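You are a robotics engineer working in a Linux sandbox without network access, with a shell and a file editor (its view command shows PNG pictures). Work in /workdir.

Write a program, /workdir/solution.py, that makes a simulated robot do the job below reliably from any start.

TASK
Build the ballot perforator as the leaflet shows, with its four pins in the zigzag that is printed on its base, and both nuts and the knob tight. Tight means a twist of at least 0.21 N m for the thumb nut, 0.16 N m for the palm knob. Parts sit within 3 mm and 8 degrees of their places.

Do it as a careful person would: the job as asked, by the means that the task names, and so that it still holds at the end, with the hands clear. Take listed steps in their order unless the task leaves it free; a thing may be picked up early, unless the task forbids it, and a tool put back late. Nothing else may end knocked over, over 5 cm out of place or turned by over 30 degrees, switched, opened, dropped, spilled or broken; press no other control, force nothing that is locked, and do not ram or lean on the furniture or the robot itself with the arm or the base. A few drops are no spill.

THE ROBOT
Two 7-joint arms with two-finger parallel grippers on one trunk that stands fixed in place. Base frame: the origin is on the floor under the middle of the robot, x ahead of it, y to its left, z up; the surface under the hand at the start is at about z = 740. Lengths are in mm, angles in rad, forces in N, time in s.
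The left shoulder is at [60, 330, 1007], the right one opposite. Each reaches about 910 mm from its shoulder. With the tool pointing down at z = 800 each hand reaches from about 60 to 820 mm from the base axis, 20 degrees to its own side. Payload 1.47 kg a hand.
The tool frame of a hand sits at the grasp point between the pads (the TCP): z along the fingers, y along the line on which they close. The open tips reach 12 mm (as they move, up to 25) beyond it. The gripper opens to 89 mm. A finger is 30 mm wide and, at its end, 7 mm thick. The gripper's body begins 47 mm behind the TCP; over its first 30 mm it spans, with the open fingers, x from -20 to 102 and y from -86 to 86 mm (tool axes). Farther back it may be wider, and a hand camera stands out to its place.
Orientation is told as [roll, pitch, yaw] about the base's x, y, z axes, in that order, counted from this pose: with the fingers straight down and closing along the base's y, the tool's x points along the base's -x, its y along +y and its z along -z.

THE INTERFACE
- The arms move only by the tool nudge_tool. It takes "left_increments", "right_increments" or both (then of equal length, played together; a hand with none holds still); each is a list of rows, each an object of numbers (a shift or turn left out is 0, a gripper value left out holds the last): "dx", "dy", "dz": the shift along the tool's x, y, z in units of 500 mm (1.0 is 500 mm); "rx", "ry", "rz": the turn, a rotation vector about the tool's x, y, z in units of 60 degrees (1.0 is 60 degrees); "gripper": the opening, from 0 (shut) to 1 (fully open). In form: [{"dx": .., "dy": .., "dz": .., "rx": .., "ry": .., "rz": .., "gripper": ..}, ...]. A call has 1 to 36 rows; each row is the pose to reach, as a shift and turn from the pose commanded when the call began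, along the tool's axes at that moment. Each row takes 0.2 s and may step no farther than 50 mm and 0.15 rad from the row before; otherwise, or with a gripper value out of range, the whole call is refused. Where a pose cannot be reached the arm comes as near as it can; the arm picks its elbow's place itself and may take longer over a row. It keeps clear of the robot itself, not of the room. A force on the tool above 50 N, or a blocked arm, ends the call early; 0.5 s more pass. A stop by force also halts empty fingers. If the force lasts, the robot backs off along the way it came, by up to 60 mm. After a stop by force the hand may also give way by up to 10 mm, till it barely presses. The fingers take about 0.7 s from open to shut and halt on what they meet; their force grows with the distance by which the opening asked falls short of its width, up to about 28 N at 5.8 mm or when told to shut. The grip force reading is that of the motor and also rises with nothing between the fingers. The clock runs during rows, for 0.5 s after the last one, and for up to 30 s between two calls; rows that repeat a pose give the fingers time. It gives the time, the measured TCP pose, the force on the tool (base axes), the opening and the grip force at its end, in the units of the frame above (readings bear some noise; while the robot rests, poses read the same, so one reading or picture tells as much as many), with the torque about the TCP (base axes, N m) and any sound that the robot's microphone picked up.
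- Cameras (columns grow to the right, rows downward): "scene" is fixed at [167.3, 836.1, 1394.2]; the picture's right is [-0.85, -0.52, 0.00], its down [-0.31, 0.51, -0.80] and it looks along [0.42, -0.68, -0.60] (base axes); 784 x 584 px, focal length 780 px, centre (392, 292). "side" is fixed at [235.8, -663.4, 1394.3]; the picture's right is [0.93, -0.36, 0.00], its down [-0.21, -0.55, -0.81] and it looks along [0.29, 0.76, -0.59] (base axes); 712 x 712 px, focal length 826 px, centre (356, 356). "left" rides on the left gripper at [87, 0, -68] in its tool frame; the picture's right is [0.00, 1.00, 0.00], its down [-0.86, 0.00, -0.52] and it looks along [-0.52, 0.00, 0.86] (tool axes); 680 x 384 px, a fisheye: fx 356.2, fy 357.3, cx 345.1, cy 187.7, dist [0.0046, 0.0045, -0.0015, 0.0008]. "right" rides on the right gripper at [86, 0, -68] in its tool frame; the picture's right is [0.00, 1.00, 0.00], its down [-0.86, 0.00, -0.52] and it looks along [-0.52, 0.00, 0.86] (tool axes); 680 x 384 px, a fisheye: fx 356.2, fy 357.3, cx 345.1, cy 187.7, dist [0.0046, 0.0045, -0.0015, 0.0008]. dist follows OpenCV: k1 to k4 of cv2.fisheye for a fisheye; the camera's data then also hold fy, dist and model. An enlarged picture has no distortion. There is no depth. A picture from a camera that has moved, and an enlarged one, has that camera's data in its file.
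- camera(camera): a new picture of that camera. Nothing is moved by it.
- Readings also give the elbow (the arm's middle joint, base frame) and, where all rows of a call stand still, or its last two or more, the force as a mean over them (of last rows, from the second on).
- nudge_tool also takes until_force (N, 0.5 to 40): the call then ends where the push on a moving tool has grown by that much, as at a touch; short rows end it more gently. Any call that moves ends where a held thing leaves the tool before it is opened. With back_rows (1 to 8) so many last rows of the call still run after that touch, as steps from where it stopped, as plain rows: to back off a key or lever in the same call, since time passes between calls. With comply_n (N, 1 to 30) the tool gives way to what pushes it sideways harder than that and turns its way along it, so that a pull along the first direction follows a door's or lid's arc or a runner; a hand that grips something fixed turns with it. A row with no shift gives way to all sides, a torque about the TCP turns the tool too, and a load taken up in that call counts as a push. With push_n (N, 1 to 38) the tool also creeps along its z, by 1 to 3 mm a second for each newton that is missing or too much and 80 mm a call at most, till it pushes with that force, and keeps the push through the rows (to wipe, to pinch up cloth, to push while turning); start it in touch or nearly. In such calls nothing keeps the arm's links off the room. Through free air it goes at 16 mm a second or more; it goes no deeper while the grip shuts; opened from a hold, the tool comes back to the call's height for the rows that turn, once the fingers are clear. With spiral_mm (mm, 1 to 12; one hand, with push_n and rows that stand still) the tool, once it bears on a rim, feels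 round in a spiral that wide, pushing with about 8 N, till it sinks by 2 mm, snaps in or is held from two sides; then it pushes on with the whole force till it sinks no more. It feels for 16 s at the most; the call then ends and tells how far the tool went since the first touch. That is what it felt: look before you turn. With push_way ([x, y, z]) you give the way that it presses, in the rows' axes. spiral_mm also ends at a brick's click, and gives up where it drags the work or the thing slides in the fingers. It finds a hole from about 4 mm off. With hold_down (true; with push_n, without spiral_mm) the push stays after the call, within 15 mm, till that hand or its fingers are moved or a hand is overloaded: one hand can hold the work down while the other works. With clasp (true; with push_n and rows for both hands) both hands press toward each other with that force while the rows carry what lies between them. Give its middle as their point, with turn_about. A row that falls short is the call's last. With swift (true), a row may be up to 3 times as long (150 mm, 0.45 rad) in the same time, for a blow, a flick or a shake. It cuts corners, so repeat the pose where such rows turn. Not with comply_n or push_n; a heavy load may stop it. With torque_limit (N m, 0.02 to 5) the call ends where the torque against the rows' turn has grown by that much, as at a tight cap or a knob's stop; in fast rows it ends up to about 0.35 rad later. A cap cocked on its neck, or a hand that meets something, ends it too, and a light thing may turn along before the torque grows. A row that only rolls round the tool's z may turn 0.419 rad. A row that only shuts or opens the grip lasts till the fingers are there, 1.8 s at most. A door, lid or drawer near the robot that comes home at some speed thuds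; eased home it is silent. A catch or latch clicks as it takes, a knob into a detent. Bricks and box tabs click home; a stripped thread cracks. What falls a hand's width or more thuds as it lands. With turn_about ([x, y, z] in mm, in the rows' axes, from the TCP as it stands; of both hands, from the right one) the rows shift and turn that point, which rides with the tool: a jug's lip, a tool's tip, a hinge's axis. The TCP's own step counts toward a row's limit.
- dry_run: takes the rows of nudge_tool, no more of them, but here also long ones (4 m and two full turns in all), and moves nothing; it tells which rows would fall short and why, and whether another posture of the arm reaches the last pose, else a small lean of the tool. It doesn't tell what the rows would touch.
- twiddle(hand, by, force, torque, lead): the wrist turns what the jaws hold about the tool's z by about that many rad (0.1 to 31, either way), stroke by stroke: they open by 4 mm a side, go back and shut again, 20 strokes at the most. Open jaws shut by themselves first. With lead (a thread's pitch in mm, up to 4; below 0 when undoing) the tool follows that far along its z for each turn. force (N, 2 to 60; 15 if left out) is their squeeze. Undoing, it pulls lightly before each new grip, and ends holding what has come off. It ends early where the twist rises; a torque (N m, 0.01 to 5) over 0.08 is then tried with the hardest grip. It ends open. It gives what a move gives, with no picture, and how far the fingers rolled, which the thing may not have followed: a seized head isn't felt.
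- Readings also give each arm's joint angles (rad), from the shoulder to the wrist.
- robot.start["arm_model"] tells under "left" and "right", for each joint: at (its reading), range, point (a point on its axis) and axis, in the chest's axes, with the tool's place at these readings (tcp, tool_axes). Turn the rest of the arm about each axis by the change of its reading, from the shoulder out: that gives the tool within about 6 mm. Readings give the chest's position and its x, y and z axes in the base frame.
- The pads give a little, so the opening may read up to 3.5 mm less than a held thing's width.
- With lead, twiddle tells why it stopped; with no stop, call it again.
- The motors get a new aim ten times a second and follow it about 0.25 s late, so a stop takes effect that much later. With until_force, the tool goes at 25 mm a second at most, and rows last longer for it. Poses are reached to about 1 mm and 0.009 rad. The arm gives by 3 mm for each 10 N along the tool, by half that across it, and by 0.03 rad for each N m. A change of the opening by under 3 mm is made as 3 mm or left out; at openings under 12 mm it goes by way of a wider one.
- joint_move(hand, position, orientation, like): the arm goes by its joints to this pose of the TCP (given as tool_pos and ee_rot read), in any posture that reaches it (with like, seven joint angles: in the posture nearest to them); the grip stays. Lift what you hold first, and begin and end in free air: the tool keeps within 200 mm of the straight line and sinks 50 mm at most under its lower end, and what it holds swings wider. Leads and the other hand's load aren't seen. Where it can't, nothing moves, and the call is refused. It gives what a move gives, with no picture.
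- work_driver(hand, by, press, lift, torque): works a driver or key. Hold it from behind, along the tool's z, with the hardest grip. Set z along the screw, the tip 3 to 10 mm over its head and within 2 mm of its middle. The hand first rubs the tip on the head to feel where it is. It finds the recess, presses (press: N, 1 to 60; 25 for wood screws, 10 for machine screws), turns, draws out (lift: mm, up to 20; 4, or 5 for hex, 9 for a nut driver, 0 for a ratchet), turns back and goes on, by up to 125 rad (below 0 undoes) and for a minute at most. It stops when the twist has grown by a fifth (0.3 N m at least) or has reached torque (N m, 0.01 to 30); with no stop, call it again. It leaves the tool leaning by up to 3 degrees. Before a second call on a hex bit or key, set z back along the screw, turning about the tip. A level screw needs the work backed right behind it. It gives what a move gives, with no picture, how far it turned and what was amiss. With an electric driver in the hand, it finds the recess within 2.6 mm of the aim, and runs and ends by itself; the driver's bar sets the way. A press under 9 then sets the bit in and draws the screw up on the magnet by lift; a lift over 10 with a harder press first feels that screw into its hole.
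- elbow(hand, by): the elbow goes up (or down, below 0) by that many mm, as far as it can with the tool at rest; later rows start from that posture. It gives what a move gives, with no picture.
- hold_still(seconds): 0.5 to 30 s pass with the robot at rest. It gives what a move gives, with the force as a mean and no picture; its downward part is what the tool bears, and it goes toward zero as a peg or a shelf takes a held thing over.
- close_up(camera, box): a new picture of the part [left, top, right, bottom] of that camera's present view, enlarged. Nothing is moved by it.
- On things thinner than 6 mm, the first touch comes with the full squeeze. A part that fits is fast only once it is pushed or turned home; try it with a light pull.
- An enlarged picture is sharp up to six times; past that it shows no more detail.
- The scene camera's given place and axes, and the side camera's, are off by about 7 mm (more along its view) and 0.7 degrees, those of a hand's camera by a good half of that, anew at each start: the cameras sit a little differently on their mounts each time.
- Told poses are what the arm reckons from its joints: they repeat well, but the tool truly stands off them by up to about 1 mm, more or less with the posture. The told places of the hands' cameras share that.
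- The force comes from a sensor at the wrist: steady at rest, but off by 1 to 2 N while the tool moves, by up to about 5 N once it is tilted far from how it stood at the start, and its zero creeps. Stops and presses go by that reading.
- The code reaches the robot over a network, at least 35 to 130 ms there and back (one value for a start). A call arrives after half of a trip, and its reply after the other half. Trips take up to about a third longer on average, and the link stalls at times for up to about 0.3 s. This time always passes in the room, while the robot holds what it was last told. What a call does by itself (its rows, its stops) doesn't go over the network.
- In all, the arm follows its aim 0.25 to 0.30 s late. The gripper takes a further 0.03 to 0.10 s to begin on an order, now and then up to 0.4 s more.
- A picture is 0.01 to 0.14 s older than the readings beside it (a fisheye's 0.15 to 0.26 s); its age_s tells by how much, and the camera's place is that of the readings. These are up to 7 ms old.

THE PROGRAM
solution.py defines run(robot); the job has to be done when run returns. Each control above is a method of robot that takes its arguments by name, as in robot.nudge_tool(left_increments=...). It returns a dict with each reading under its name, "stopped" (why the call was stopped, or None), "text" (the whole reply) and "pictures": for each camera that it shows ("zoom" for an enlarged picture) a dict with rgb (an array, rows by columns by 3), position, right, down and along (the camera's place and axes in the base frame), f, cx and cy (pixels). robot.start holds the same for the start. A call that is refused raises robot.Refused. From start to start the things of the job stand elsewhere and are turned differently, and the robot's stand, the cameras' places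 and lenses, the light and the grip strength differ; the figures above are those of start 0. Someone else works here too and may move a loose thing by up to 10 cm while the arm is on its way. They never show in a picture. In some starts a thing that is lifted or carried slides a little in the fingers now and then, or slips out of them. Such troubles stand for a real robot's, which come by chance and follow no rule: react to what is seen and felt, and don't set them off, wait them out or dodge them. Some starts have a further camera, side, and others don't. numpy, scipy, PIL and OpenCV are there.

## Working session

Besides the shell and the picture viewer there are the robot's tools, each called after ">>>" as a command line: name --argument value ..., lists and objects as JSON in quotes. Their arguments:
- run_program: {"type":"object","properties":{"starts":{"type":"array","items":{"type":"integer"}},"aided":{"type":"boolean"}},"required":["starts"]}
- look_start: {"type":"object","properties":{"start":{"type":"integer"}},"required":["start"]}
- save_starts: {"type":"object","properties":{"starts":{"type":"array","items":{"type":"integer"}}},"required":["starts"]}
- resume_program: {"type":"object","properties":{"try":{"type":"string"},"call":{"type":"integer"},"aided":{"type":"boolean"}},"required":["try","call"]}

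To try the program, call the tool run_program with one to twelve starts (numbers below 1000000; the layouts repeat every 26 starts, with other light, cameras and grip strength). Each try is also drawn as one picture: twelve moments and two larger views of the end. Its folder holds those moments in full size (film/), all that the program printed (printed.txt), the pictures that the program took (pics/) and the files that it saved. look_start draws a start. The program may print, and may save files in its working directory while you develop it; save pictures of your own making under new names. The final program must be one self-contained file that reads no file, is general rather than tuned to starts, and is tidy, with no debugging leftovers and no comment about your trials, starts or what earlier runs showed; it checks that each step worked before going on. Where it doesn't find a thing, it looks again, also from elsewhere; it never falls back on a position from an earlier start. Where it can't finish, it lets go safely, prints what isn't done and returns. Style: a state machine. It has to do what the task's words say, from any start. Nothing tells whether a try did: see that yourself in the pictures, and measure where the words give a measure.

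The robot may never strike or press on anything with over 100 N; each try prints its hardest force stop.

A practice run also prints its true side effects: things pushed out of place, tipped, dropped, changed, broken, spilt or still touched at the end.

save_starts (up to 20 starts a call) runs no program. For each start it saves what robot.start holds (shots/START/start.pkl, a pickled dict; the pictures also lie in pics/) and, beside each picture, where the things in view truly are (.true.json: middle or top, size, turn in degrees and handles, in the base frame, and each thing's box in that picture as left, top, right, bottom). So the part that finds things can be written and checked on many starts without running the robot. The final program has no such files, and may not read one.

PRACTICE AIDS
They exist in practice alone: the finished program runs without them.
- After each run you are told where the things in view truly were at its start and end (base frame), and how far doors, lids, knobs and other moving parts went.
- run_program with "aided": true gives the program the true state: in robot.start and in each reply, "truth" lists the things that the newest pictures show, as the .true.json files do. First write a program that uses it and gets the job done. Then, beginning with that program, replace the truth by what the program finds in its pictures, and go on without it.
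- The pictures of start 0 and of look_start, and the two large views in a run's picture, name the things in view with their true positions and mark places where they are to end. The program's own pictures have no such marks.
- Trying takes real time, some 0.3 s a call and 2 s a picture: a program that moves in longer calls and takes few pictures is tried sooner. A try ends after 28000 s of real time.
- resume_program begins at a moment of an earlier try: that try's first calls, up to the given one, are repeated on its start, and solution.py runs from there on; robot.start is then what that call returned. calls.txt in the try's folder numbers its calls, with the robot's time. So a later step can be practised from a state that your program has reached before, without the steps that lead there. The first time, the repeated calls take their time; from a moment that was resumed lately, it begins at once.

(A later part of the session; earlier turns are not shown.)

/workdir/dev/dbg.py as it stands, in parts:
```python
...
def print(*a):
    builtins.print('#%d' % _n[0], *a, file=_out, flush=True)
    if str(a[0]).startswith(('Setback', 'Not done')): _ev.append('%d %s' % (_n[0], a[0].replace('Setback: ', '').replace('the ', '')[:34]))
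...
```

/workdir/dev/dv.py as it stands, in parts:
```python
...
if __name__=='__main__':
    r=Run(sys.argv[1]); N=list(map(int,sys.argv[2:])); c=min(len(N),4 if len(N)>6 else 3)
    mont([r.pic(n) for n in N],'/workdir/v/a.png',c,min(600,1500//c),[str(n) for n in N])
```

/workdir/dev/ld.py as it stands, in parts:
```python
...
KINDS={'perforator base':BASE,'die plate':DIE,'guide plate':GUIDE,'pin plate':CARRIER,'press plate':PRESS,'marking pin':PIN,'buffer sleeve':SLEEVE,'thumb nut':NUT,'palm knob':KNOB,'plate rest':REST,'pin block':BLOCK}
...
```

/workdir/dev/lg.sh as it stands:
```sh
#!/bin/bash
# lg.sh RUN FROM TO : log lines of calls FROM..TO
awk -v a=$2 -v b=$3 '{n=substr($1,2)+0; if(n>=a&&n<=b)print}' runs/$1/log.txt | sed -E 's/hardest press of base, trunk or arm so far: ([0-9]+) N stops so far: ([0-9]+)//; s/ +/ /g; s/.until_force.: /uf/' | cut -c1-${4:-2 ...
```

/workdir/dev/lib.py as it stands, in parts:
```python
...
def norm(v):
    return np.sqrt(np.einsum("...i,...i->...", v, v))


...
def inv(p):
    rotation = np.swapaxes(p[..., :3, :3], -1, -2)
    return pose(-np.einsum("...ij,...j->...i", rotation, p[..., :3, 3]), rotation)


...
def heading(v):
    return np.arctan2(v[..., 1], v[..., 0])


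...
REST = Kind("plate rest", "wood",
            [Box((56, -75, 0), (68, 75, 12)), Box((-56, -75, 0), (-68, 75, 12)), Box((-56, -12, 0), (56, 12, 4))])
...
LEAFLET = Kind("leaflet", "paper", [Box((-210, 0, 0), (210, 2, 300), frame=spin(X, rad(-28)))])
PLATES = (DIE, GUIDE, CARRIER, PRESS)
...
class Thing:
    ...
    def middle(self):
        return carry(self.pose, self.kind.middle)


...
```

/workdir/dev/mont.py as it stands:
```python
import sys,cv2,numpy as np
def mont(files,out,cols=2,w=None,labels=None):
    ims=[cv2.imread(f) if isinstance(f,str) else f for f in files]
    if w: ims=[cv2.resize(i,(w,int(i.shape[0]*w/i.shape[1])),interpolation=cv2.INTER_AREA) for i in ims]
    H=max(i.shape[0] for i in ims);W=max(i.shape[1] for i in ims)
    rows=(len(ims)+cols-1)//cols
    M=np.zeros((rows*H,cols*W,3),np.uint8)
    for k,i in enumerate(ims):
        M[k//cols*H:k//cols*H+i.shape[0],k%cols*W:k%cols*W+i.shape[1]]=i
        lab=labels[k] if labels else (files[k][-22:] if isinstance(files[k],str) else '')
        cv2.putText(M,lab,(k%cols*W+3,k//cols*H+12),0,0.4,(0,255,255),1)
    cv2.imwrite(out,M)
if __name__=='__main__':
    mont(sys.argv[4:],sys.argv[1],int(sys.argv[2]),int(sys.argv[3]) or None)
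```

```bash
cd /workdir; python dev/dv.py 015_start10 59 121; cat src/50_ground.py; sed -n '1,/^def way_to_leave/p' src/60_plan.py
```

```text
# ---------------------------------------------------------------------------------------------- room to move

@functools.cache
def gripper_points(opening):
    """Points on the fingers and on the rest of the hand."""
    solids = gripper(opening).solids
    return (np.concatenate([solid.skin(7.0) for solid in solids[:4]]),
            np.concatenate([solid.skin(13.0) for solid in solids[4:]]))


class Ground:
    """How high things reach over each spot of the table, widened by any margin."""

    # Margin round the fingers, margin round and under the rest of the hand, and the cost of not having them.
    TIERS = ((1, 3, 2, np.inf), (3, 5, 4, 3.0), (5, 9, 7, 0.8), (9, 15, 12, 0.3))
    ARM_RADIUS = 55

    def __init__(self, things):
        self.things, self.origin = things, AREA[0] - 150
        heights = np.full((np.ptp(AREA, axis=0) / CELL + 300 / CELL).astype(int), TABLE, np.float32)
        for thing in things:
            corners = (carry(thing.pose, thing.kind.hull)[:, :2] - self.origin) / CELL
            (i, j), (k, m) = np.clip([corners.min(0) - 1, corners.max(0) + 3], 0, heights.shape).astype(int)
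            places = (self.origin + CELL * grid(range(i, k), range(j, m))).reshape(k - i, m - j, 2)
            heights[i:k, j:m] = np.maximum(heights[i:k, j:m], top_heights(thing, places, 1.0) - 1.0)
        self.maps = {1: heights}

    def widened(self, margin):
        if margin not in self.maps:
            shape = cv2.MORPH_RECT if margin > 30 else cv2.MORPH_ELLIPSE
            self.maps[margin] = cv2.dilate(self.maps[1], cv2.getStructuringElement(shape, (margin, margin)))
        return self.maps[margin]

    def gap(self, points, margin):
        """The least height of a set of points (or of each in a stack) over what lies within a margin of them."""
        heights = self.widened(margin)
        i, j = (np.clip((points[..., k] - self.origin[k]) / CELL + 0.5, 0, heights.shape[k] - 1).astype(int) for k in (0, 1))
        return np.min(points[..., 2] - heights[i, j], -1)

    def crowding(self, tools, opening):
        """A cost for each tool pose that grows as the hand nears things, and is infinite where it meets them."""
        fingers, body = gripper_points(round(opening))
        costs = np.where(self.gap(carry(tools, fingers), 1) > 0.3, 0.0, np.inf)
        free = np.flatnonzero(costs == 0)
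        for some in np.array_split(free, len(free) // 200 + 1):
            tips, rest = carry(tools[some], fingers), carry(tools[some], body)
            for near, far, under, cost in self.TIERS:
                costs[some] += np.where((self.gap(tips, near) < 0.3) | (self.gap(rest, far) < under), cost, 0)
        return costs

    def arm_room(self, arm, postures):
        """By how much forearm and wrist stay clear of things and of the arm's own column."""
        tools, elbows, wrists, housings = arm.forward(postures)
        points = np.concatenate([np.linspace(elbows, housings, 6, axis=1), np.linspace(elbows, wrists, 6, axis=1),
                                 np.linspace(wrists, carry(tools, -240 * Z), 3, axis=1)], 1)
        column = norm(np.maximum(points[:, -3:] - arm.shoulder, (-np.inf, -np.inf, 0))).min(1)
        return np.minimum(self.gap(points, self.ARM_RADIUS) - self.ARM_RADIUS, column - 160)

    def clears_hand(self, tools, opening, load, margin):
        """Whether the hand and what it carries keep a margin from everything at each of these poses."""
        points = np.concatenate([*gripper_points(round(opening)), load])
        return self.gap(carry(tools, points), margin) > margin

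    def room(self, places):
        """How far places on the table are from the nearest thing, or from the strip along its edge."""
        distances = ndimage.distance_transform_edt(self.maps[1] <= TABLE) * CELL
        edge = np.minimum(places[:, :2] - AREA[0], AREA[1] - places[:, :2]).min(1) - 60
        return np.minimum(distances[tuple(((places[:, :2] - self.origin) / CELL).astype(int).T)], edge)

    def free_spots(self, radius, count):
        """Places on the table, well apart, that have room round them and that both arms reach."""
        places = grid(np.arange(350, 660, 20), np.arange(-300, 600, 20))
        merit = np.minimum(self.room(places), radius + 70) - 0.1 * norm(places - (470, 60))
        for _ in range(count):
            best = places[merit.argmax()]
            merit[norm(places - best) < 120] = -np.inf
            yield np.array([*best, TABLE])


# ---------------------------------------------------------------------------------------------- planning

STANDOFF = 55.0  # how far before a grip the hand takes its last look
RELEASE = 9.0  # by how much the fingers open to let go


@dataclass
class Reach:
    """A hand's pose for taking or leaving a thing."""
    hand: Hand
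    tool: np.ndarray
    joints: np.ndarray
    cost: float
    index: int  # of the candidate that it was chosen from
    opening: float = 0.0


@dataclass
class Goal:
    """Poses at which a load may be let go, what each costs, and from how far above it is brought there."""
    poses: np.ndarray
    costs: np.ndarray
    rise: float
    fitting: bool = False  # on the base, not on the table


def grip_frames(thing):
    """Frames at a thing's waist, y along a line on which the fingers can close and z downward, and their costs."""
    kind, axes = thing.kind, thing.pose[:3, :3]
    waist = carry(thing.pose, kind.waist * Z)
    if kind.round:
        level = np.cross(axes[:, 2], Z if abs(axes[2, 2]) < 0.99 else X)
        closing = turn(axes[:, 2], rad(np.arange(0, 360, 15 if abs(axes[2, 2]) > 0.7 else 7.5))) @ unit(level)
        closing = closing[np.abs(closing[:, 2]) < 0.4]
        down = unit(closing * closing[:, 2:] - Z)
        return pose(waist, np.stack([np.cross(closing, down), closing, down], -1)), 4 * np.abs(closing[:, 2])
    along, roll, half = grid((0, -10, 10, -22, 22, -36, 36), rad([0, -7, 7, -14, 14]), (0, np.pi)).T
    frames = pose(waist + along[:, None] * axes[:, 0], axes @ turn(X, roll) @ turn(Z, half) @ DOWN)
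    return frames, (along / 16) ** 2 + 14 * np.abs(roll)


def grips(thing):
    """Tool poses that grip a thing, a cost for how weakly each one holds it, and how far each one leans."""
    kind, (frames, frame_costs) = thing.kind, grip_frames(thing)
    toppled = kind.round and not kind.tilt and abs(thing.pose[2, 2]) < 0.7
    depths = kind.width * np.array([0.43, 0.33, 0.23]) if toppled else kind.depths
    pitch, side, depth = grid(rad(np.arange(-40, 65, 8)), (0, -6, 6, -11.5, 11.5), depths).T
    bite = (depth - (15.5 + side * np.sign(pitch)) * np.abs(np.sin(pitch))) / np.cos(pitch)
    offsets = pose(rotation=turn(Y, pitch)) @ pose(np.c_[-side, 0 * side, bite - tip_reach(kind.width)])
    costs = 1.2 * np.abs(pitch) + 0.04 * np.abs(side) + 0.35 * np.maximum(depths[0] - np.minimum(bite, depth), 0)
    firm = bite > (2.0 if kind is PIN else 1.2 if kind.round else -0.5)
    return ((frames[:, None] @ offsets[firm]).reshape(-1, 4, 4), (frame_costs[:, None] + costs[firm]).ravel(),
            np.tile(pitch[firm], len(frames)))


def reaches(hand, ground, tools, costs, also=()):
    """The cheaper candidates that an arm can take up, the cheapest first; `also` lists poses passed on the way."""
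    order = np.flatnonzero(np.isfinite(costs) & (norm(carry(tools, -240 * Z) - hand.arm.shoulder) < 770))
    order, found = order[np.argsort(costs[order])], []
    for chosen in np.array_split(order, len(order) // 60 + 1):
        postures, strain = hand.arm.postures(tools[chosen], hand.joints, 0.02)
        room = ground.arm_room(hand.arm, postures)
        total = costs[chosen] + 0.6 * strain + 0.04 * np.maximum(50 - room, 0)
        fine = np.isfinite(strain) & (room > 0)
        chosen, postures, total = chosen[fine], postures[fine], total[fine]
        for passed in also:
            total += 0.4 / len(also) * hand.arm.postures(passed[chosen], postures, 1.0)[1]
        found += [Reach(hand, tools[k], q, cost, k) for k, q, cost in zip(chosen, postures, total) if cost < np.inf]
        if len(found) > 30:
            break
    return sorted(found, key=lambda reach: reach.cost)


def ways_to_take(hands, ground, thing):
    """Ways to grip a thing where it lies, the cheapest first."""
    tools, costs, leans = grips(thing)
    wide, narrow = thing.kind.width + 12, thing.kind.width + 6
    options = np.array([ground.crowding(tools, wide), ground.crowding(tools, narrow) + 0.7])
    costs = costs + options.min(0)
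    free = np.isfinite(costs)
    costs[free] += 0.3 * ground.crowding(backed(tools[free], STANDOFF), wide)
    passed = [backed(tools, STANDOFF), raised(tools, 35)]
    ways = [way for hand in hands for lean in np.unique(leans)
            for way in reaches(hand, ground, tools, np.where(leans == lean, costs, np.inf), passed)]
    for way in ways:
        way.opening = (wide, narrow)[options[:, way.index].argmin()]
    return sorted(ways, key=lambda way: way.cost)


def spins(kind):
    """The turns about its own z that leave a thing the same."""
    return spin(Z, rad(np.arange(0, 360, 15 if kind.round else 180)))


def hold_cost(load):
    """What it costs to fit a part that is held so: screws need the tool's axis, a pin's tip has to be in view."""
    axis = load.pose[:3, 2]
    if load.kind in TIGHT:
        return 0.0 if angle_between(axis, -Z) < rad(7) and abs(carry(load.pose, load.kind.waist * Z)[0]) < 5 else np.inf
    return 1.5 if load.kind is PIN and axis[0] < -0.2 else 0.0


def way_to_leave(hand, ground, load, goal):Traceback (most recent call last):
  File "/workdir/dev/dv.py", line 19, in <module>
    mont([r.pic(n) for n in N],'/workdir/v/a.png',c,min(600,1500//c),[str(n) for n in N])
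          ~~~~~^^^
  File "/workdir/dev/dv.py", line 11, in pic
    v=s.view(n); F=[f for f in s.fits if f['n']==n]
  File "/workdir/dev/dv.py", line 8, in view
    z=dict(s.d['views'][n],rgb=cv2.imread(f'{s.dir}/my{n:04d}.jpg')[:,:,::-1].copy()); return View(z,s.cams[z['hand']],z['tool'],z['w'])
           ~~~~~~~~~~~~^^^
KeyError: 121
```

View /workdir/v/a.png

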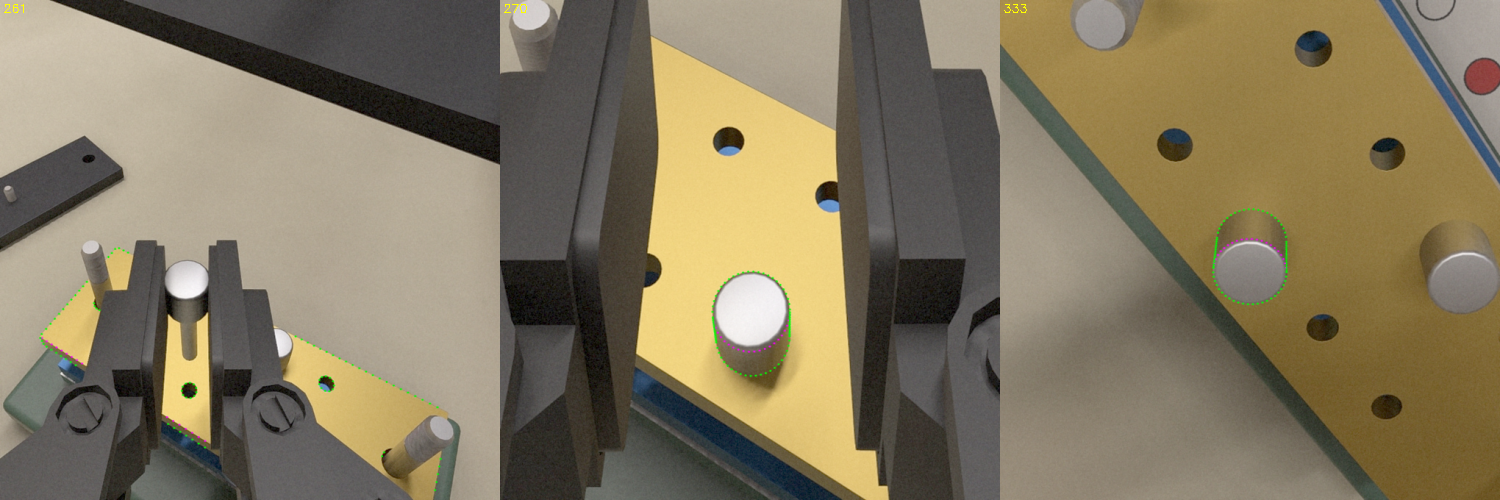

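```bash
cd /workdir; sed -i 's/N=list(map(int,sys.argv\[2:\]));/N=[min(r.d["views"],key=lambda k:abs(k-int(a))) for a in sys.argv[2:]];/' dev/dv.py; python dev/dv.py 015_start10 59 121 116; dev/lg.sh 015_start10 118 127 200
```

```text
#118 l nudge 1 p 616.3 460.1 895.5 F 0.6 -0.2 0.0 w 63.5 0.1
#119 l nudge 1 p 616.3 459.6 914.9 F -0.2 -0.4 -0.2 w 63.5 0.0
#120 l joint p 605.9 413.2 920.8 F 0.6 0.0 -0.5 w 63.5 0.0
#121 l nudge 3 p 605.7 413.3 820.7 F 0.5 0.0 -0.1 w 63.5 0.1
#122 fit die plate q 0.84 [0.21 0.36 0.16] [ 0.01 0.1 -0.01]
#122 pick
#123 l nudge 1 p 606.7 413.2 806.6 F 0.3 -0.2 0.1 w 63.5 0.0
#124 l nudge 8 {uf6} p 608.5 413.5 772.5 F -1.2 -0.3 3.6 w 63.9 0.3
#125 l nudge 4 {uf4} p 609.0 413.0 772.0 F -1.0 -0.2 2.7 w 63.9 0.6 stopped in row 4 (left hand): FORCE
#126 l nudge 1 p 610.7 415.8 777.1 F 0.5 1.4 7.5 w 0.0 21.6
#127 l nudge 1 p 611.0 415.5 776.8 F 0.1 -0.1 0.0 w 63.5 0.0
```

View /workdir/v/a.png

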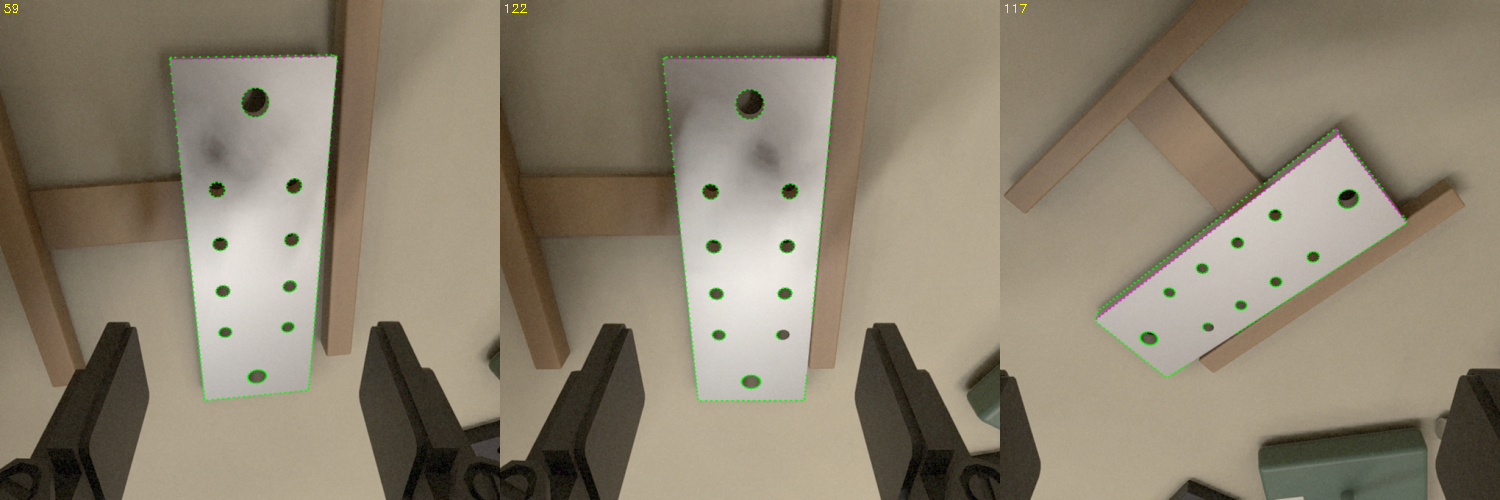

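```bash
cd /workdir; sed -n '/^def way_to_leave/,/^def free_turn/p' src/60_plan.py; cat dev/mock.py; cat dev/par.sh; grep -B1 -A1 "inspect" runs/015_start6/log.txt | grep nudge | cut -c1-100 | head -6
```

```text
def way_to_leave(hand, ground, load, goal):
    """The cheapest way to bring a load to a goal, or None."""
    tools, costs = goal.poses @ inv(load.pose), goal.costs + (hold_cost(load) if goal.fitting else 0.0)
    costs[(tools[:, 2, 2] > 0.02) | (np.abs(tools[:, 2, 1]) > 0.45)] = np.inf
    costs[costs < np.inf] += ground.crowding(tools[costs < np.inf], load.kind.width + RELEASE)
    ways = reaches(hand, ground, tools, costs, [raised(tools, goal.rise)])
    winding = 0.4 * (goal.fitting and load.kind in TIGHT)  # a wrist that is wound back gives a long first stroke
    return min(ways, key=lambda way: way.cost - winding * way.joints[6], default=None)


def table_goal(ground, kind, attitude, cost):
    """Free places on the table for a part in some attitude; where the fingers stand out under it, a little higher."""
    attitudes = attitude @ spins(kind) if kind.round and abs(attitude[2, 2]) < 0.99 else [attitude]
    poses = np.concatenate([pose(spot) @ spin(Z, rad(np.arange(0, 360, 20))) @ kind.lying(each)
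                            for spot in ground.free_spots(kind.size / 2, 2) for each in attitudes])
    drops, costs = (0, 3, 6, 10), cost + np.repeat([0.0, 1.5], len(poses) // 2)
    return Goal(np.concatenate([raised(poses, drop) for drop in drops]), np.concatenate([costs + 0.7 * drop for drop in drops]), STANDOFF)


def best_take(takes, ground, thing, goals):
    """Of ways to take a thing, the one that is cheapest together with a way to one of the goals, and that cost."""
    best, least = None, np.inf
    for goal in goals:
        known = {}
        for take in takes:
            if take.cost + goal.costs.min() + 0.3 > least or sum(way is not None for way in known.values()) > 40:
                break
            load = Thing(thing.kind, inv(take.tool) @ thing.pose)
            key = (take.hand, *np.rint(place(load.pose) / 3), *np.rint(20 * load.pose[:3, 2]))
            if key not in known:
                known[key] = way_to_leave(take.hand, ground, load, goal)
            if known[key] and take.cost + known[key].cost < least:
                best, least = take, take.cost + known[key].cost
    return best, least


def touching(points, rotations):
    """Tool poses that have the tips of the shut fingers over points, with their lowest edge at that height."""
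    low = np.abs(rotations[:, 2, :2]) @ (15.5, 6.5)
    return backed(pose(points + low[:, None] * Z, rotations), tip_reach(0))


def ways_to_shove(hand, ground, thing):
    """Where to set the shut fingers down beside a thing, and the stroke that brings it nearer or into the open."""
    kind, outward = thing.kind, unit((thing.middle - hand.arm.shoulder) * (1, 1, 0))
    spots = carry(thing.pose, [kind.waist * Z, kind.middle] if kind.round else [0 * X, 45 * X, -45 * X])
    lean, roll, bearing, spot, behind, aside = grid(
        rad([0, 14, 23, 32, 42]), rad(np.arange(0, 360, 45)), rad(np.arange(0, 360, 30)), range(len(spots)),
        kind.width / 2 + np.array([10, 15, 21, 29, 40]), (0, -10, 10)).T
    ways = turn(Z, bearing) @ outward
    starts = spots[spot.astype(int)] - behind[:, None] * ways + aside[:, None] * np.cross(Z, ways)
    starts[:, 2] = TABLE + 1.5
    tools = touching(starts, turn(np.cross(outward, Z), lean) @ turn(Z, heading(outward) + roll) @ DOWN)
    costs = Ground([*ground.things, thing]).crowding(tools, 0) + lean + 0.04 * behind + 0.2 * spot
    costs += np.abs(np.sum(tools[:, :3, 0] * ways, 1)) * (1 + np.abs(aside)) + 0.1 * np.abs(aside)
    for length in (20, 40, 60):
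        strokes = (behind - kind.width / 2 - 6 + length)[:, None] * ways
        ends, lands = pose(strokes) @ tools, thing.middle + length * ways
        costs[costs < np.inf] += ground.crowding(ends[costs < np.inf], 0) / 3
        costs += 10 * (ground.gap(carry(thing.pose, kind.skin[::3]) + length * ways[:, None] + 2 * Z, 3) < 0)
        remote = np.maximum(norm((lands - hand.arm.shoulder)[:, :2]) - 680, 0) / 15 + np.maximum(40 - ground.room(lands), 0) / 6
        for way in reaches(hand, ground, tools, costs + remote, [backed(tools, STANDOFF), ends])[:1]:
            yield way, strokes[way.index]


def way_to_press(hands, ground, points):
    """A pose that has the tips of the shut fingers just over one of some points, the first ones rather, or None."""
    which, bearing, lean = grid(range(len(points)), rad(np.arange(0, 360, 15)), rad([0, 20, 40])).T
    tools = touching(points[which.astype(int)] + 6 * Z, turn(Z, bearing) @ DOWN @ turn(X, lean))
    costs = ground.crowding(tools, 0) + 0.5 * which + 2 * lean
    return min((way for hand in hands for way in reaches(hand, ground, tools, costs)), key=lambda way: way.cost, default=None)


def free_turn(hand, ground, centre, opening, sense):
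"""kinematic mock with perfect perception: mock.py START...  (uses things{S}.pkl)"""
from ld import *; import time,types,traceback,builtins
ALL={k.name:k for k in [*KINDS.values(),LEAFLET]}
class Mock:
    class Refused(Exception): pass
    def __init__(s,n):
        s.start=pickle.load(open(f'/workdir/shots/{n}/start.pkl','rb')); s.r={k:v for k,v in s.start.items() if k!='pictures'}; s.r.update(stopped=None,text=''); s.n=0
        s.H={h:Hand(types.SimpleNamespace(robot=s,readings=s.r),h) for h in HANDS}; s.T=[Thing(ALL[k],p) for k,p in pickle.load(open(f'/workdir/dev/things{n}.pkl','rb'))]; s.held={}; s.notes=[]; s.strokes=[]
    def put(s,h,T,q=None):
        H=s.H[h]; Q,_=H.arm.solutions(T[None]); Q=Q[((Q>H.arm.limits[:,0])&(Q<H.arm.limits[:,1])).all(1)]
        if not len(Q): s.notes.append('unreachable row'); return
        q=Q[norm(Q-(H.joints if q is None else q)).argmin()]
        s.r[h+'_tool_pos']=place(T).tolist(); s.r[h+'_ee_rot']=Rotation.from_matrix(T[:3,:3]@DOWN).as_euler('xyz').tolist(); s.r[h+'_joint angles']=q.tolist()
        if h in s.held: s.held[h][0].pose=T@s.held[h][1]
    def done(s,**k): s.n+=1; assert s.n<1500,'too many calls'; return dict(s.r,**k)
    def nudge_tool(s,left_increments=None,right_increments=None,**k):
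        h='left' if left_increments else 'right'; rows=left_increments or right_increments; row=rows[-1]; H=s.H[h]; T0=H.pose
        C=pose(k.get('turn_about',(0,0,0))); s.r[h+'_torque']=[0,0,0]
        for r in rows[::max(1,len(rows)//(9 if 'turn_about' in k else 2))][1:]+[row]: s.put(h,T0@C@twist(np.array([r.get(a,0) for a in ('dx','dy','dz','rx','ry','rz')])*np.r_[[500]*3,[np.pi/3]*3])@inv(C))
        if 'turn_about' in k and h in s.held:
            if 'push_n' in k: s.strokes.append(round(abs(row['rz'])*60))
            s.put(h,raised(H.pose,-min(4,s.held[h][0].pose[2,3]-826)))
            if s.held[h][0].pose[2,3]<826.1: s.r[h+'_torque']=[0,0,.4]; return s.done(stopped='torque')
        if 'gripper' in row:
            w=row['gripper']*89
            if w==0:
                c=carry(H.pose,18*Z); t=min((t for t in s.T if t.kind.width),key=lambda t:norm(carry(t.pose,t.kind.waist*Z)-c))
                if norm(carry(t.pose,t.kind.waist*Z)-c)<45 and H.opening>t.kind.width: s.held[h]=(t,inv(H.pose)@t.pose); w=t.kind.width-1.5
            elif h in s.held:
                t=s.held.pop(h)[0]; B=[b for b in s.T if b.kind is BASE][0]
                if norm((t.middle-B.middle)[:2])>70: t.pose=pose((*t.middle[:2],740))@t.kind.lying(np.eye(4) if t.kind is NUT and t.pose[2,2]>.25 else t.pose)
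                if norm((t.middle-B.middle)[:2])<70 and t.kind in (PIN,SLEEVE): t.pose=raised(t.pose,B.pose[2,3]+{PIN:72,SLEEVE:38}[t.kind]-t.pose[2,3])
            s.r[h+'_grip_width']=w; s.r[h+'_grasp_force']=28*(h in s.held)
        return s.done()
    def joint_move(s,hand,position,orientation,like): s.put(hand,pose(position,Rotation.from_euler('xyz',orientation).as_matrix()@DOWN),np.array(like)); return s.done()
    def hold_still(s,**k): return s.done()
    def twiddle(s,hand,**k):
        if hand in s.held: s.put(hand,raised(s.H[hand].pose,826-s.held[hand][0].pose[2,3])); s.held.pop(hand)
        return s.done(text='the twist reached the torque')
    def close_up(s,camera,box):
        C=s.H[camera].pose@s.H[camera].camera.told; s.n+=1
        return dict(pictures=dict(zoom=dict(rgb=np.zeros((8,8,3),np.uint8),f=500,cx=4,cy=4,position=place(C),right=C[:3,0],down=C[:3,1],along=C[:3,2])))
def simulate(n,verbose=False,change=None):
    m=Mock(n); log=[]
    if change: change(m)
    def fit(thing,views,others,reach,spread,axes=None):
        t=min((t for t in m.T if t.kind is thing.kind),key=lambda t:norm(t.middle-thing.middle))
        if norm(t.middle-thing.middle)>25: return thing.pose,0.1
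        S=t.pose@(spins(t.kind) if t.kind is not BASE else np.eye(4)[None]); return S[np.argmax([np.trace(inv(thing.pose)@x) for x in S])],0.8
    lib.fit=fit; lib.table_hue=lambda v:0; lib.calibrate=lambda *a:np.full(4,.2); lib.read_zigzag=lambda *a:PIN_HOLES[[1,2,5,6]]
    lib.find=lambda kind,views,known,count,*a:[Thing(kind,t.pose) for t in m.T if t.kind is kind and not any(k.kind is kind and norm((k.middle-t.middle)[:2])<8 for k in known)][:count]
    lib.presence=lambda t,*a:fit(t,0,0,0,0)[1]; lib.likely_places=lambda kind,v,known,count:[(t.pose,1) for t in lib.find(kind,v,known,count)]; lib.orient=lambda t,*a:fit(t,0,0,0,0)
    lib.time=types.SimpleNamespace(sleep=lambda t:0); lib.print=lambda *a:pr(*a)
    def pr(*a):
        log.append(' '.join(map(str,a)))
        if str(a[0])=='SHOVE':
            m.notes.append('%s %s %.1f'%(a[1][-4:],a[2][:2].round(),a[3])); t=min(m.T,key=lambda t:norm(t.middle-a[2])); t.pose=pose(a[4]-8*unit(a[4]))@t.pose
    job=lib.Job(m); m.relays=[]; sd=job.set_down; job.set_down=lambda:(m.relays.append('%s%d>%d'%(job.hand.load.kind.name[-3:],np.degrees(np.arccos(job.hand.held.pose[2,2].clip(-1,1))),np.degrees(np.arccos(job.target[2,2].clip(-1,1))))),sd())[1]; m.job=job; t0=time.time(); err=''
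    try: job.run()
    except Exception: err=traceback.format_exc()[-(900 if verbose else 330):]
    if verbose: builtins.print(*log[-40:],sep=' | ')
    builtins.print(n,'filled',len(job.filled),'calls',m.n,'%.0fs'%(time.time()-t0),'relays',m.relays,'strokes',min(m.strokes,default=0),m.notes[:5] or '',set(l for l in log if 'Setback' in l) or '',err,flush=True)
if __name__=='__main__':
    for n in sys.argv[1:]: simulate(int(n),'V' in os.environ)
#!/bin/bash
# par.sh script.py items... : runs the script on two cores
cd /workdir/dev; export OMP_NUM_THREADS=1 OPENBLAS_NUM_THREADS=1; s=$1; shift; a=("$@"); n=$(( (${#a[@]}+1)/2 ))
python $s "${a[@]:0:$n}" > /tmp/a.txt 2>&1 & python $s "${a[@]:$n}" > /tmp/b.txt 2>&1; wait; cat /tmp/a.txt /tmp/b.txt
#64     l nudge 3  p 474.6 472.4 805.7 F 0.0 -0.1 -4.5 w 51.9 27.7
#116     l nudge 3  p 668.8 328.6 807.4 F 0.2 -0.4 -1.4 w 51.9 27.8
#202     r nudge 3  p 457.9 240.3 803.3 F -0.2 -0.6 0.6 w 20.0 28.3
#235     r nudge 3  p 569.9 62.8 804.9 F -0.3 -0.3 0.9 w 20.0 27.5
#269     l nudge 3  p 420.7 -151.4 797.4 F 0.2 -0.6 -0.5 w 51.9 28.2
#302     l nudge 3  p 625.7 110.8 799.1 F 0.1 -0.3 0.5 w 11.9 28.1
```

```bash
cd /workdir; cat src/45_finding.py; cat dev/ed.py
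```

```text
# ---------------------------------------------------------------------------------------------- finding things

# Redness and blueness against the table's, and how much they scatter.
HUES = {"table": (0, -0.01, 0.05), "grey": (-0.04, 0.15, 0.065), "green": (-0.26, 0, 0.065), "wood": (0.19, -0.15, 0.05),
        "yellow": (0.17, -0.8, 0.12), "blue": (-0.68, 0.66, 0.12), "red": (0.95, 0.05, 0.12)}


def smooth_colours(view):
    return log_colours(cv2.resize(cv2.GaussianBlur(view.rgb.astype(np.float32), (0, 0), 1.0), None, fx=0.5, fy=0.5), 4.0)


def table_hue(views):
    """The commonest colour of pictures that show mostly the table."""
    hues = np.concatenate([smooth_colours(view)[::3, ::3, 1:].reshape(-1, 2) for view in views])
    hue = np.median(hues, 0)
    for radius in (0.1, 0.06, 0.04, 0.04):
        hue = np.median(hues[norm(hues - hue) < radius], 0)
    return hue


def colour_masks(view):
    """For each colour of the kit the pixels that show it, at half the picture's size."""
    colours = smooth_colours(view)
    light, hue = colours[..., 0], colours[..., 1:] - view.camera.table_hue
    nearest = np.argmin([norm(hue - (a, b)) / scatter for a, b, scatter in HUES.values()], 0)
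    masks = {name: (nearest == k).astype(np.float32) for k, name in enumerate(HUES)}
    table = masks["table"] * (light > np.median(light) - 1.0)
    ambient = (sum(share * cv2.blur(light * table, (n, n)) for n, share in ((61, 1), (201, 0.05)))
               / sum(share * cv2.blur(table, (n, n)) + 1e-6 for n, share in ((61, 1), (201, 0.05))))
    dark = np.clip((ambient - light - 0.45) / 0.4, 0, 1)
    plain = masks["table"] + masks["grey"]
    masks.update(paper=1 - masks["table"] - masks["wood"], steel=plain * np.clip((hue[..., 1] - 0.03) / 0.05, 0, 1),
                 black=np.maximum(masks["grey"] * dark, plain * (light < ambient - 1.3)), grey=masks["grey"] * (1 - dark),
                 lit=np.clip(np.exp(2 * (ambient - np.median(ambient))), 0.15, 1))
    return {name: mask.astype(np.float32) for name, mask in masks.items()}


def unhidden(view, things):
    """The pixels, at half size, that show neither the fingers nor any of these things."""
    mask = np.ones_like(colour_masks(view)["lit"])
    for thing in [view.fingers, *things]:
        for solid in thing.kind.solids:
            points = carry(thing.pose, solid.skin(25.0))
            points = points[carry(inv(view.pose), points)[:, 2] > 15]
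            if len(points) > 2:
                outline = cv2.convexHull(np.rint(view.project(points) / 2).astype(np.int32))
                cv2.fillConvexPoly(mask, outline, 0)
                cv2.polylines(mask, [outline], True, 0, 8 if thing.kind.size > 100 else 5)
    return mask


CELL = 2.0
AREA = np.array([[236.0, -420.0], [1020.0, 710.0]])  # the table's top


def evidence(views, colour, height, known):
    """A map of the table at a height: 1 where the pictures show a colour, -1 where they do not, 0 where unseen."""
    shape = tuple(int(n) for n in np.ptp(AREA, axis=0)[::-1] / CELL)
    plane = np.array([[0, CELL, AREA[0, 0]], [CELL, 0, AREA[0, 1]], [0, 0, height], [0, 0, 1]])
    total = np.zeros((*shape[::-1], 2), np.float32)
    for view in views:
        masks = colour_masks(view)
        weight = unhidden(view, known) * masks["lit"]
        lens = np.array([[view.f / 2, 0, view.centre[0] / 2], [0, view.f / 2, view.centre[1] / 2], [0, 0, 1]])
        warp = lens @ inv(view.pose)[:3] @ plane
        ahead = warp[2, 0] * np.arange(shape[0]) + warp[2, 1] * np.arange(shape[1])[:, None] + warp[2, 2]
        seen = cv2.warpPerspective(np.dstack([(2 * masks[colour] - 1) * weight, weight]), warp, shape,
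                                   flags=cv2.INTER_LINEAR | cv2.WARP_INVERSE_MAP)
        total += seen * ((ahead > 20) & (ahead < 600))[..., None]
    return total[..., 0] / (total[..., 1] + 0.05)


def top_heights(thing, places, grow=0.0):
    """How high a thing reaches over places (x, y); minus infinity beside it."""
    above = np.concatenate([places, np.full_like(places[..., :1], 2000.0)], -1)
    return 2000.0 - thing.kind.entry(thing.pose, above, np.broadcast_to(-Z, above.shape), grow)


@functools.cache
def stencils(kind):
    """For each heading of a thing that lies as usual: its pose over the origin, its height and its footprint."""
    steps = np.arange(-int(kind.size / 2 / CELL) - 5, int(kind.size / 2 / CELL) + 6) * CELL
    places = grid(steps, steps).reshape(len(steps), -1, 2)
    out = []
    for angle in [0] if kind.round and not kind.tilt else np.arange(0, 360, 5 if kind.size > 100 else 10):
        where = kind.lying(spin(Z, rad(angle)) @ spin(Y, kind.tilt))
        heights = top_heights(Thing(kind, where), places)
        inside = (heights > 0) & (heights < 45)
        ring = ndimage.binary_dilation(inside, iterations=4) & ~ndimage.binary_dilation(heights > 0)
        out.append((where, 4 * round(np.median(heights[inside]) / 4),
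                    (inside / inside.sum() - ring / ring.sum()).astype(np.float32) / 2))
    return out


def likely_places(kind, views, known, count, level=TABLE):
    """The poses on a level at which a kind's footprint best covers its colour, with a score up to 1."""
    maps = {height: evidence(views, kind.colour, level + height, known) for height in {s[1] for s in stencils(kind)}}
    scores = np.array([cv2.filter2D(maps[height], -1, stencil, borderType=cv2.BORDER_CONSTANT)
                       for _, height, stencil in stencils(kind)])
    best, apart = scores.max(0), int(0.3 * kind.size / CELL)
    for _ in range(count):
        i, j = np.unravel_index(best.argmax(), best.shape)
        if best[i, j] < 0.3:
            return
        yield pose([*(AREA[0] + CELL * np.array([i, j])), level]) @ stencils(kind)[scores[:, i, j].argmax()][0], best[i, j]
        best[max(i - apart, 0):i + apart + 1, max(j - apart, 0):j + apart + 1] = 0


def best_views(thing, views, others, count):
    """The pictures that show most of a thing's edges."""
    shown = [view.holds(view.project(visible_edges(thing, place(view.pose), [*others, view.fingers], thing.kind.size / 20)[0]))
             .sum() for view in views]
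    return [views[k] for k in np.argsort(shown)[::-1][:count] if shown[k] > 0.4 * max(shown)]


def measure(thing, views, others, slack):
    """Fits a thing that lies somewhere, given how many mm it may be off."""
    kind, yaw = thing.kind, 100 * slack / thing.kind.size
    if kind in PLATES:
        return fit(thing, views, others, 3 * slack, slack * np.array([1, 1, 1.2, 2.2, 1, 0.8]), thing.pose[:3, :3])
    if kind.round and abs(thing.pose[2, 2]) > 0.99:
        yaw = 0
    return fit(thing, views, others, 3 * slack, (slack, slack, 0.3, 0, 0, yaw))


def best_fit(results):
    return max(results, key=lambda result: result[1])


def presence(thing, views, others):
    """How well the best of some pictures shows a thing where it is thought to be."""
    return max((measure(thing, [view], others, 1.5)[1] for view in best_views(thing, views, others, 3)), default=0)


def guesses(kind, where):
    """The poses that look alike from above."""
    if kind is BASE:
        return [where, where @ spin(Z, np.pi)]
    if kind in PLATES:
        return [where] + [raised(where, 11) @ spin(X, rad(roll)) for roll in (-16, 0, 16)]
    return [where]


SURE = 0.45  # the least support of a thing that is really there


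def find(kind, views, known, count):
    """Up to so many things of a kind that the pictures show, besides the things known."""
    found = []
    for where, score in likely_places(kind, views, known, 2 * count + 2) if count else ():
        if sum(merit > 0.7 * score for merit, _ in found) >= count:
            break
        chosen = best_views(Thing(kind, where), views, known, 3)
        if chosen:
            slack = 2.5 if kind.round else 5
            where, _ = best_fit(measure(Thing(kind, guess), chosen, known, slack) for guess in guesses(kind, where))
            quality = presence(Thing(kind, where), chosen, known)
            if quality > SURE:
                found.append((score * quality, Thing(kind, where)))
    return [thing for _, thing in sorted(found, key=lambda pair: -pair[0])[:count]]


def attitudes(kind, where):
    """The ways in which a part may have come to lie, given a pose that matches its footprint."""
    if kind in PLATES:
        angles = grid([0], (0, -10, 10, -22, 22, -38, 38), (0, -15, 15, -32, 32, -55, 55, 90) + (180,) * (kind is PRESS))
    elif kind is PIN:
        angles = grid((0, -12, 12, 180, 168, 192), (55, 70, 84, 100, 120), [0])
    else:
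        angles = np.vstack([grid(np.arange(0, 360, 30 / max(np.sin(rad(tilt)), 0.01)), [tilt], [0]) for tilt in range(0, 181, 30)])
    turns = spin(Z, heading(where[:3, 1]) - np.pi / 2) @ pose(rotation=Rotation.from_euler("ZYX", rad(angles)).as_matrix())
    return [pose(place(where) - place(kind.lying(where))) @ kind.lying(each) for each in turns]


def orient(thing, views, others):
    """The pose of a part that may lie in any way, from close pictures of several sides, and its support."""
    kind = thing.kind
    spread = np.array([1, 1, 1.2, 2.2, 1.2, 1] if kind in PLATES else [1, 1, 1, 2.5, 2.5, 0])

    def refit(where, slack):
        return fit(Thing(kind, where), views, others, 2.5 * slack, slack * spread, where[:3, :3])

    def judged(where):
        return where, np.mean([fit(Thing(kind, where), [view], others, 3, (1, 1, 1, 0.3, 0.3, 0.3))[1] for view in views])

    spots = [(where, score - 0.004 * lift) for lift in (0, 6, 12, 20, 30)
             for where, score in likely_places(kind, views, others, 2, TABLE + lift)
             if norm(Thing(kind, where).middle - thing.middle) < 45]
    start, _ = best_fit([(thing.pose, 0), *spots])
    results = sorted((refit(where, 4 + kind.size / 80) for where in attitudes(kind, start)), key=lambda result: -result[1])
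    return best_fit(judged(refit(where, 2)[0]) for where, _ in results[:6])


def read_zigzag(base, views):
    """The holes whose dots are red on the base's label, or None if that is not clear in each column."""
    dots, redness = carry(base.pose, np.c_[LABEL_DOTS, np.full(8, BASE_TOP)]), []
    for view in views:
        pixels = view.project(dots)
        if view.holds(pixels).all():
            redness.append(sample(view.colours, pixels[None])[0, :, 1])
    lead = np.diff(np.median(redness, 0).reshape(4, 2))[:, 0] if redness else np.zeros(4)
    return PIN_HOLES[2 * np.arange(4) + (lead > 0)] if np.all(np.abs(lead) > 0.25) else None


def sub(f,a,b,n=1):
    f='/workdir/'+f; s=open(f).read(); assert a in s,(f,a); open(f,'w').write(s.replace(a,b) if n==0 else s.replace(a,b,n))
def cut(f,a,b,new):
    f='/workdir/'+f; s=open(f).read(); i=s.index(a); j=s.index(b,i) if b else len(s); open(f,'w').write(s[:i]+new+s[j:])
G,A,SH,P,V,F,GR,H,PL,J=['src/'+n+'.py' for n in '10_geometry 20_arm 30_shapes 35_parts 40_vision 45_finding 50_ground 55_hand 60_plan 70_job'.split()]
```

```bash
cd /workdir/dev; cat ld.py | head -30; python - <<'E'
from ld import *
ALL={k.name:k for k in [*KINDS.values(),LEAFLET]}
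for n in range(26):
    T=[Thing(ALL[k],p) for k,p in pickle.load(open(f'things{n}.pkl','rb'))]
    out=[]
    for t in T:
        if t.kind in PLATES:
            r=min((r for r in T if r.kind is REST),key=lambda r:norm(r.middle-t.middle)); L=inv(r.pose)@t.pose
            z=t.middle[2]-740-t.kind.middle[2]
            if norm(r.middle-t.middle)<130 and abs(z-12)>0.8 and abs(z)>0.8: out.append('%s z%.0f at(%.0f,%.0f) yaw%.0f roll%.0f pitch%.0f'%(t.kind.name[:3],z,*L[:2,3],np.degrees(heading(L[:3,0]))%180,np.degrees(L[2,1]),np.degrees(L[2,0])))
    print(n,*out,sep=' | ')
E
```

```text
import json,cv2,numpy as np,sys,pickle,glob,os
sys.path.insert(0,'/workdir/dev')
from mont import mont
np.set_printoptions(precision=2,suppress=True,linewidth=170)
def loadlog(run,tag=None):
    L=pickle.load(open(f'/workdir/runs/{run}/log.pkl','rb'))
    L=[z for z in L if tag is None or z['tag']==tag]
    if L and 'png' not in L[0]:
        J={}
        for f in glob.glob(f'/workdir/runs/{run}/pics/*zoom.json'):
            c=json.load(open(f)); J[tuple(np.round(c['position'],1))+(c['f'],c['cx'])]=f[:-5]+'.png'
        for z in L:
            k=tuple(np.round((z['tool']@z['mount'])[:3,3],1))+(z['f'],z['cx'])
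            if k in J: z['rgb']=cv2.imread(J[k])[:,:,::-1].copy()
        return [z for z in L if 'rgb' in z]
    for z in L: z['rgb']=cv2.imread(f"/workdir/runs/{run}/{z['png']}")[:,:,::-1].copy()
    return L
def truth(s):
    T={}
    for f in glob.glob(f'/workdir/shots/{s%26}/pics/*.true.json'):
        for t in json.load(open(f))['things']: T[(t['name'],tuple(t['centre']))]=t
    return list(T.values())
from lib import *
import lib
KINDS={'perforator base':BASE,'die plate':DIE,'guide plate':GUIDE,'pin plate':CARRIER,'press plate':PRESS,'marking pin':PIN,'buffer sleeve':SLEEVE,'thumb nut':NUT,'palm knob':KNOB,'plate rest':REST,'pin block':BLOCK}
def views(run,tag=None,cams=None):
    L=loadlog(run,tag); cams={} if cams is None else cams; V=[]
    for z in L:
        c=cams.setdefault(z['hand'],Camera(z['mount'],z['mount']))
        v=View(z,c,z['tool'],z['w']); v.tag=z['tag']; v.hand=z['hand']; v.z=z; V.append(v)
0 | pre z9 at(-57,-69) yaw175 roll4 pitch0 | die z8 at(9,88) yaw172 roll-6 pitch2
1 | gui z11 at(52,68) yaw158 roll-13 pitch-5
2 | gui z11 at(0,45) yaw179 roll-3 pitch-0 | pin z14 at(21,57) yaw162 roll-1 pitch-0 | die z5 at(1,-93) yaw164 roll-1 pitch4
3 | gui z11 at(-0,45) yaw180 roll1 pitch-0 | pin z9 at(21,124) yaw112 roll-1 pitch6
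4 | pre z10 at(31,-67) yaw17 roll-1 pitch7 | die z10 at(33,5) yaw152 roll-2 pitch-4
5 | pin z9 at(-48,-111) yaw132 roll-5 pitch4
6 | gui z9 at(48,72) yaw149 roll-13 pitch-5 | pre z9 at(29,-49) yaw37 roll-4 pitch6
7 | gui z13 at(-1,-43) yaw0 roll5 pitch-0 | pre z14 at(61,-6) yaw129 roll-1 pitch1
8 | gui z11 at(-67,-26) yaw164 roll6 pitch7 | pre z7 at(-93,54) yaw90 roll14 pitch-0 | die z6 at(49,97) yaw14 roll13 pitch-0
9 | gui z10 at(-58,-49) yaw178 roll1 pitch-0 | pin z8 at(-24,110) yaw74 roll9 pitch-3 | pre z9 at(63,-105) yaw107 roll6 pitch-4
10 | pin z7 at(80,80) yaw96 roll19 pitch0 | die z4 at(-25,23) yaw88 roll0 pitch-2
11 | gui z6 at(-106,-8) yaw113 roll-8 pitch-4 | die z14 at(68,30) yaw174 roll-1 pitch0
12 | die z9 at(-68,-105) yaw100 roll0 pitch0 | gui z7 at(29,59) yaw174 roll0 pitch0 | pre z10 at(87,56) yaw175 roll0 pitch0
13 | die z6 at(29,-118) yaw22 roll0 pitch0 | gui z10 at(-61,72) yaw8 roll0 pitch0 | pre z10 at(40,61) yaw6 roll0 pitch0
14 | gui z11 at(3,79) yaw0 roll0 pitch0
15 | die z7 at(-7,-103) yaw119 roll0 pitch0 | pin z6 at(7,-123) yaw28 roll0 pitch0
16
17 | pin z9 at(-38,-88) yaw146 roll0 pitch0
18 | pin z7 at(16,-119) yaw39 roll0 pitch0
19 | pin z11 at(76,-75) yaw164 roll0 pitch0
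20 | gui z9 at(-73,48) yaw156 roll0 pitch0 | pin z8 at(-38,-110) yaw125 roll0 pitch0 | pre z8 at(113,0) yaw55 roll0 pitch0
21 | pin z7 at(9,-86) yaw14 roll0 pitch0
22 | pre z10 at(-38,6) yaw65 roll0 pitch0
23 | gui z7 at(-97,37) yaw11 roll0 pitch0 | pre z10 at(-35,74) yaw163 roll0 pitch0
24 | die z11 at(-74,-15) yaw177 roll0 pitch0
25 | die z11 at(47,17) yaw117 roll0 pitch0 | pre z10 at(-39,-42) yaw77 roll0 pitch0
```

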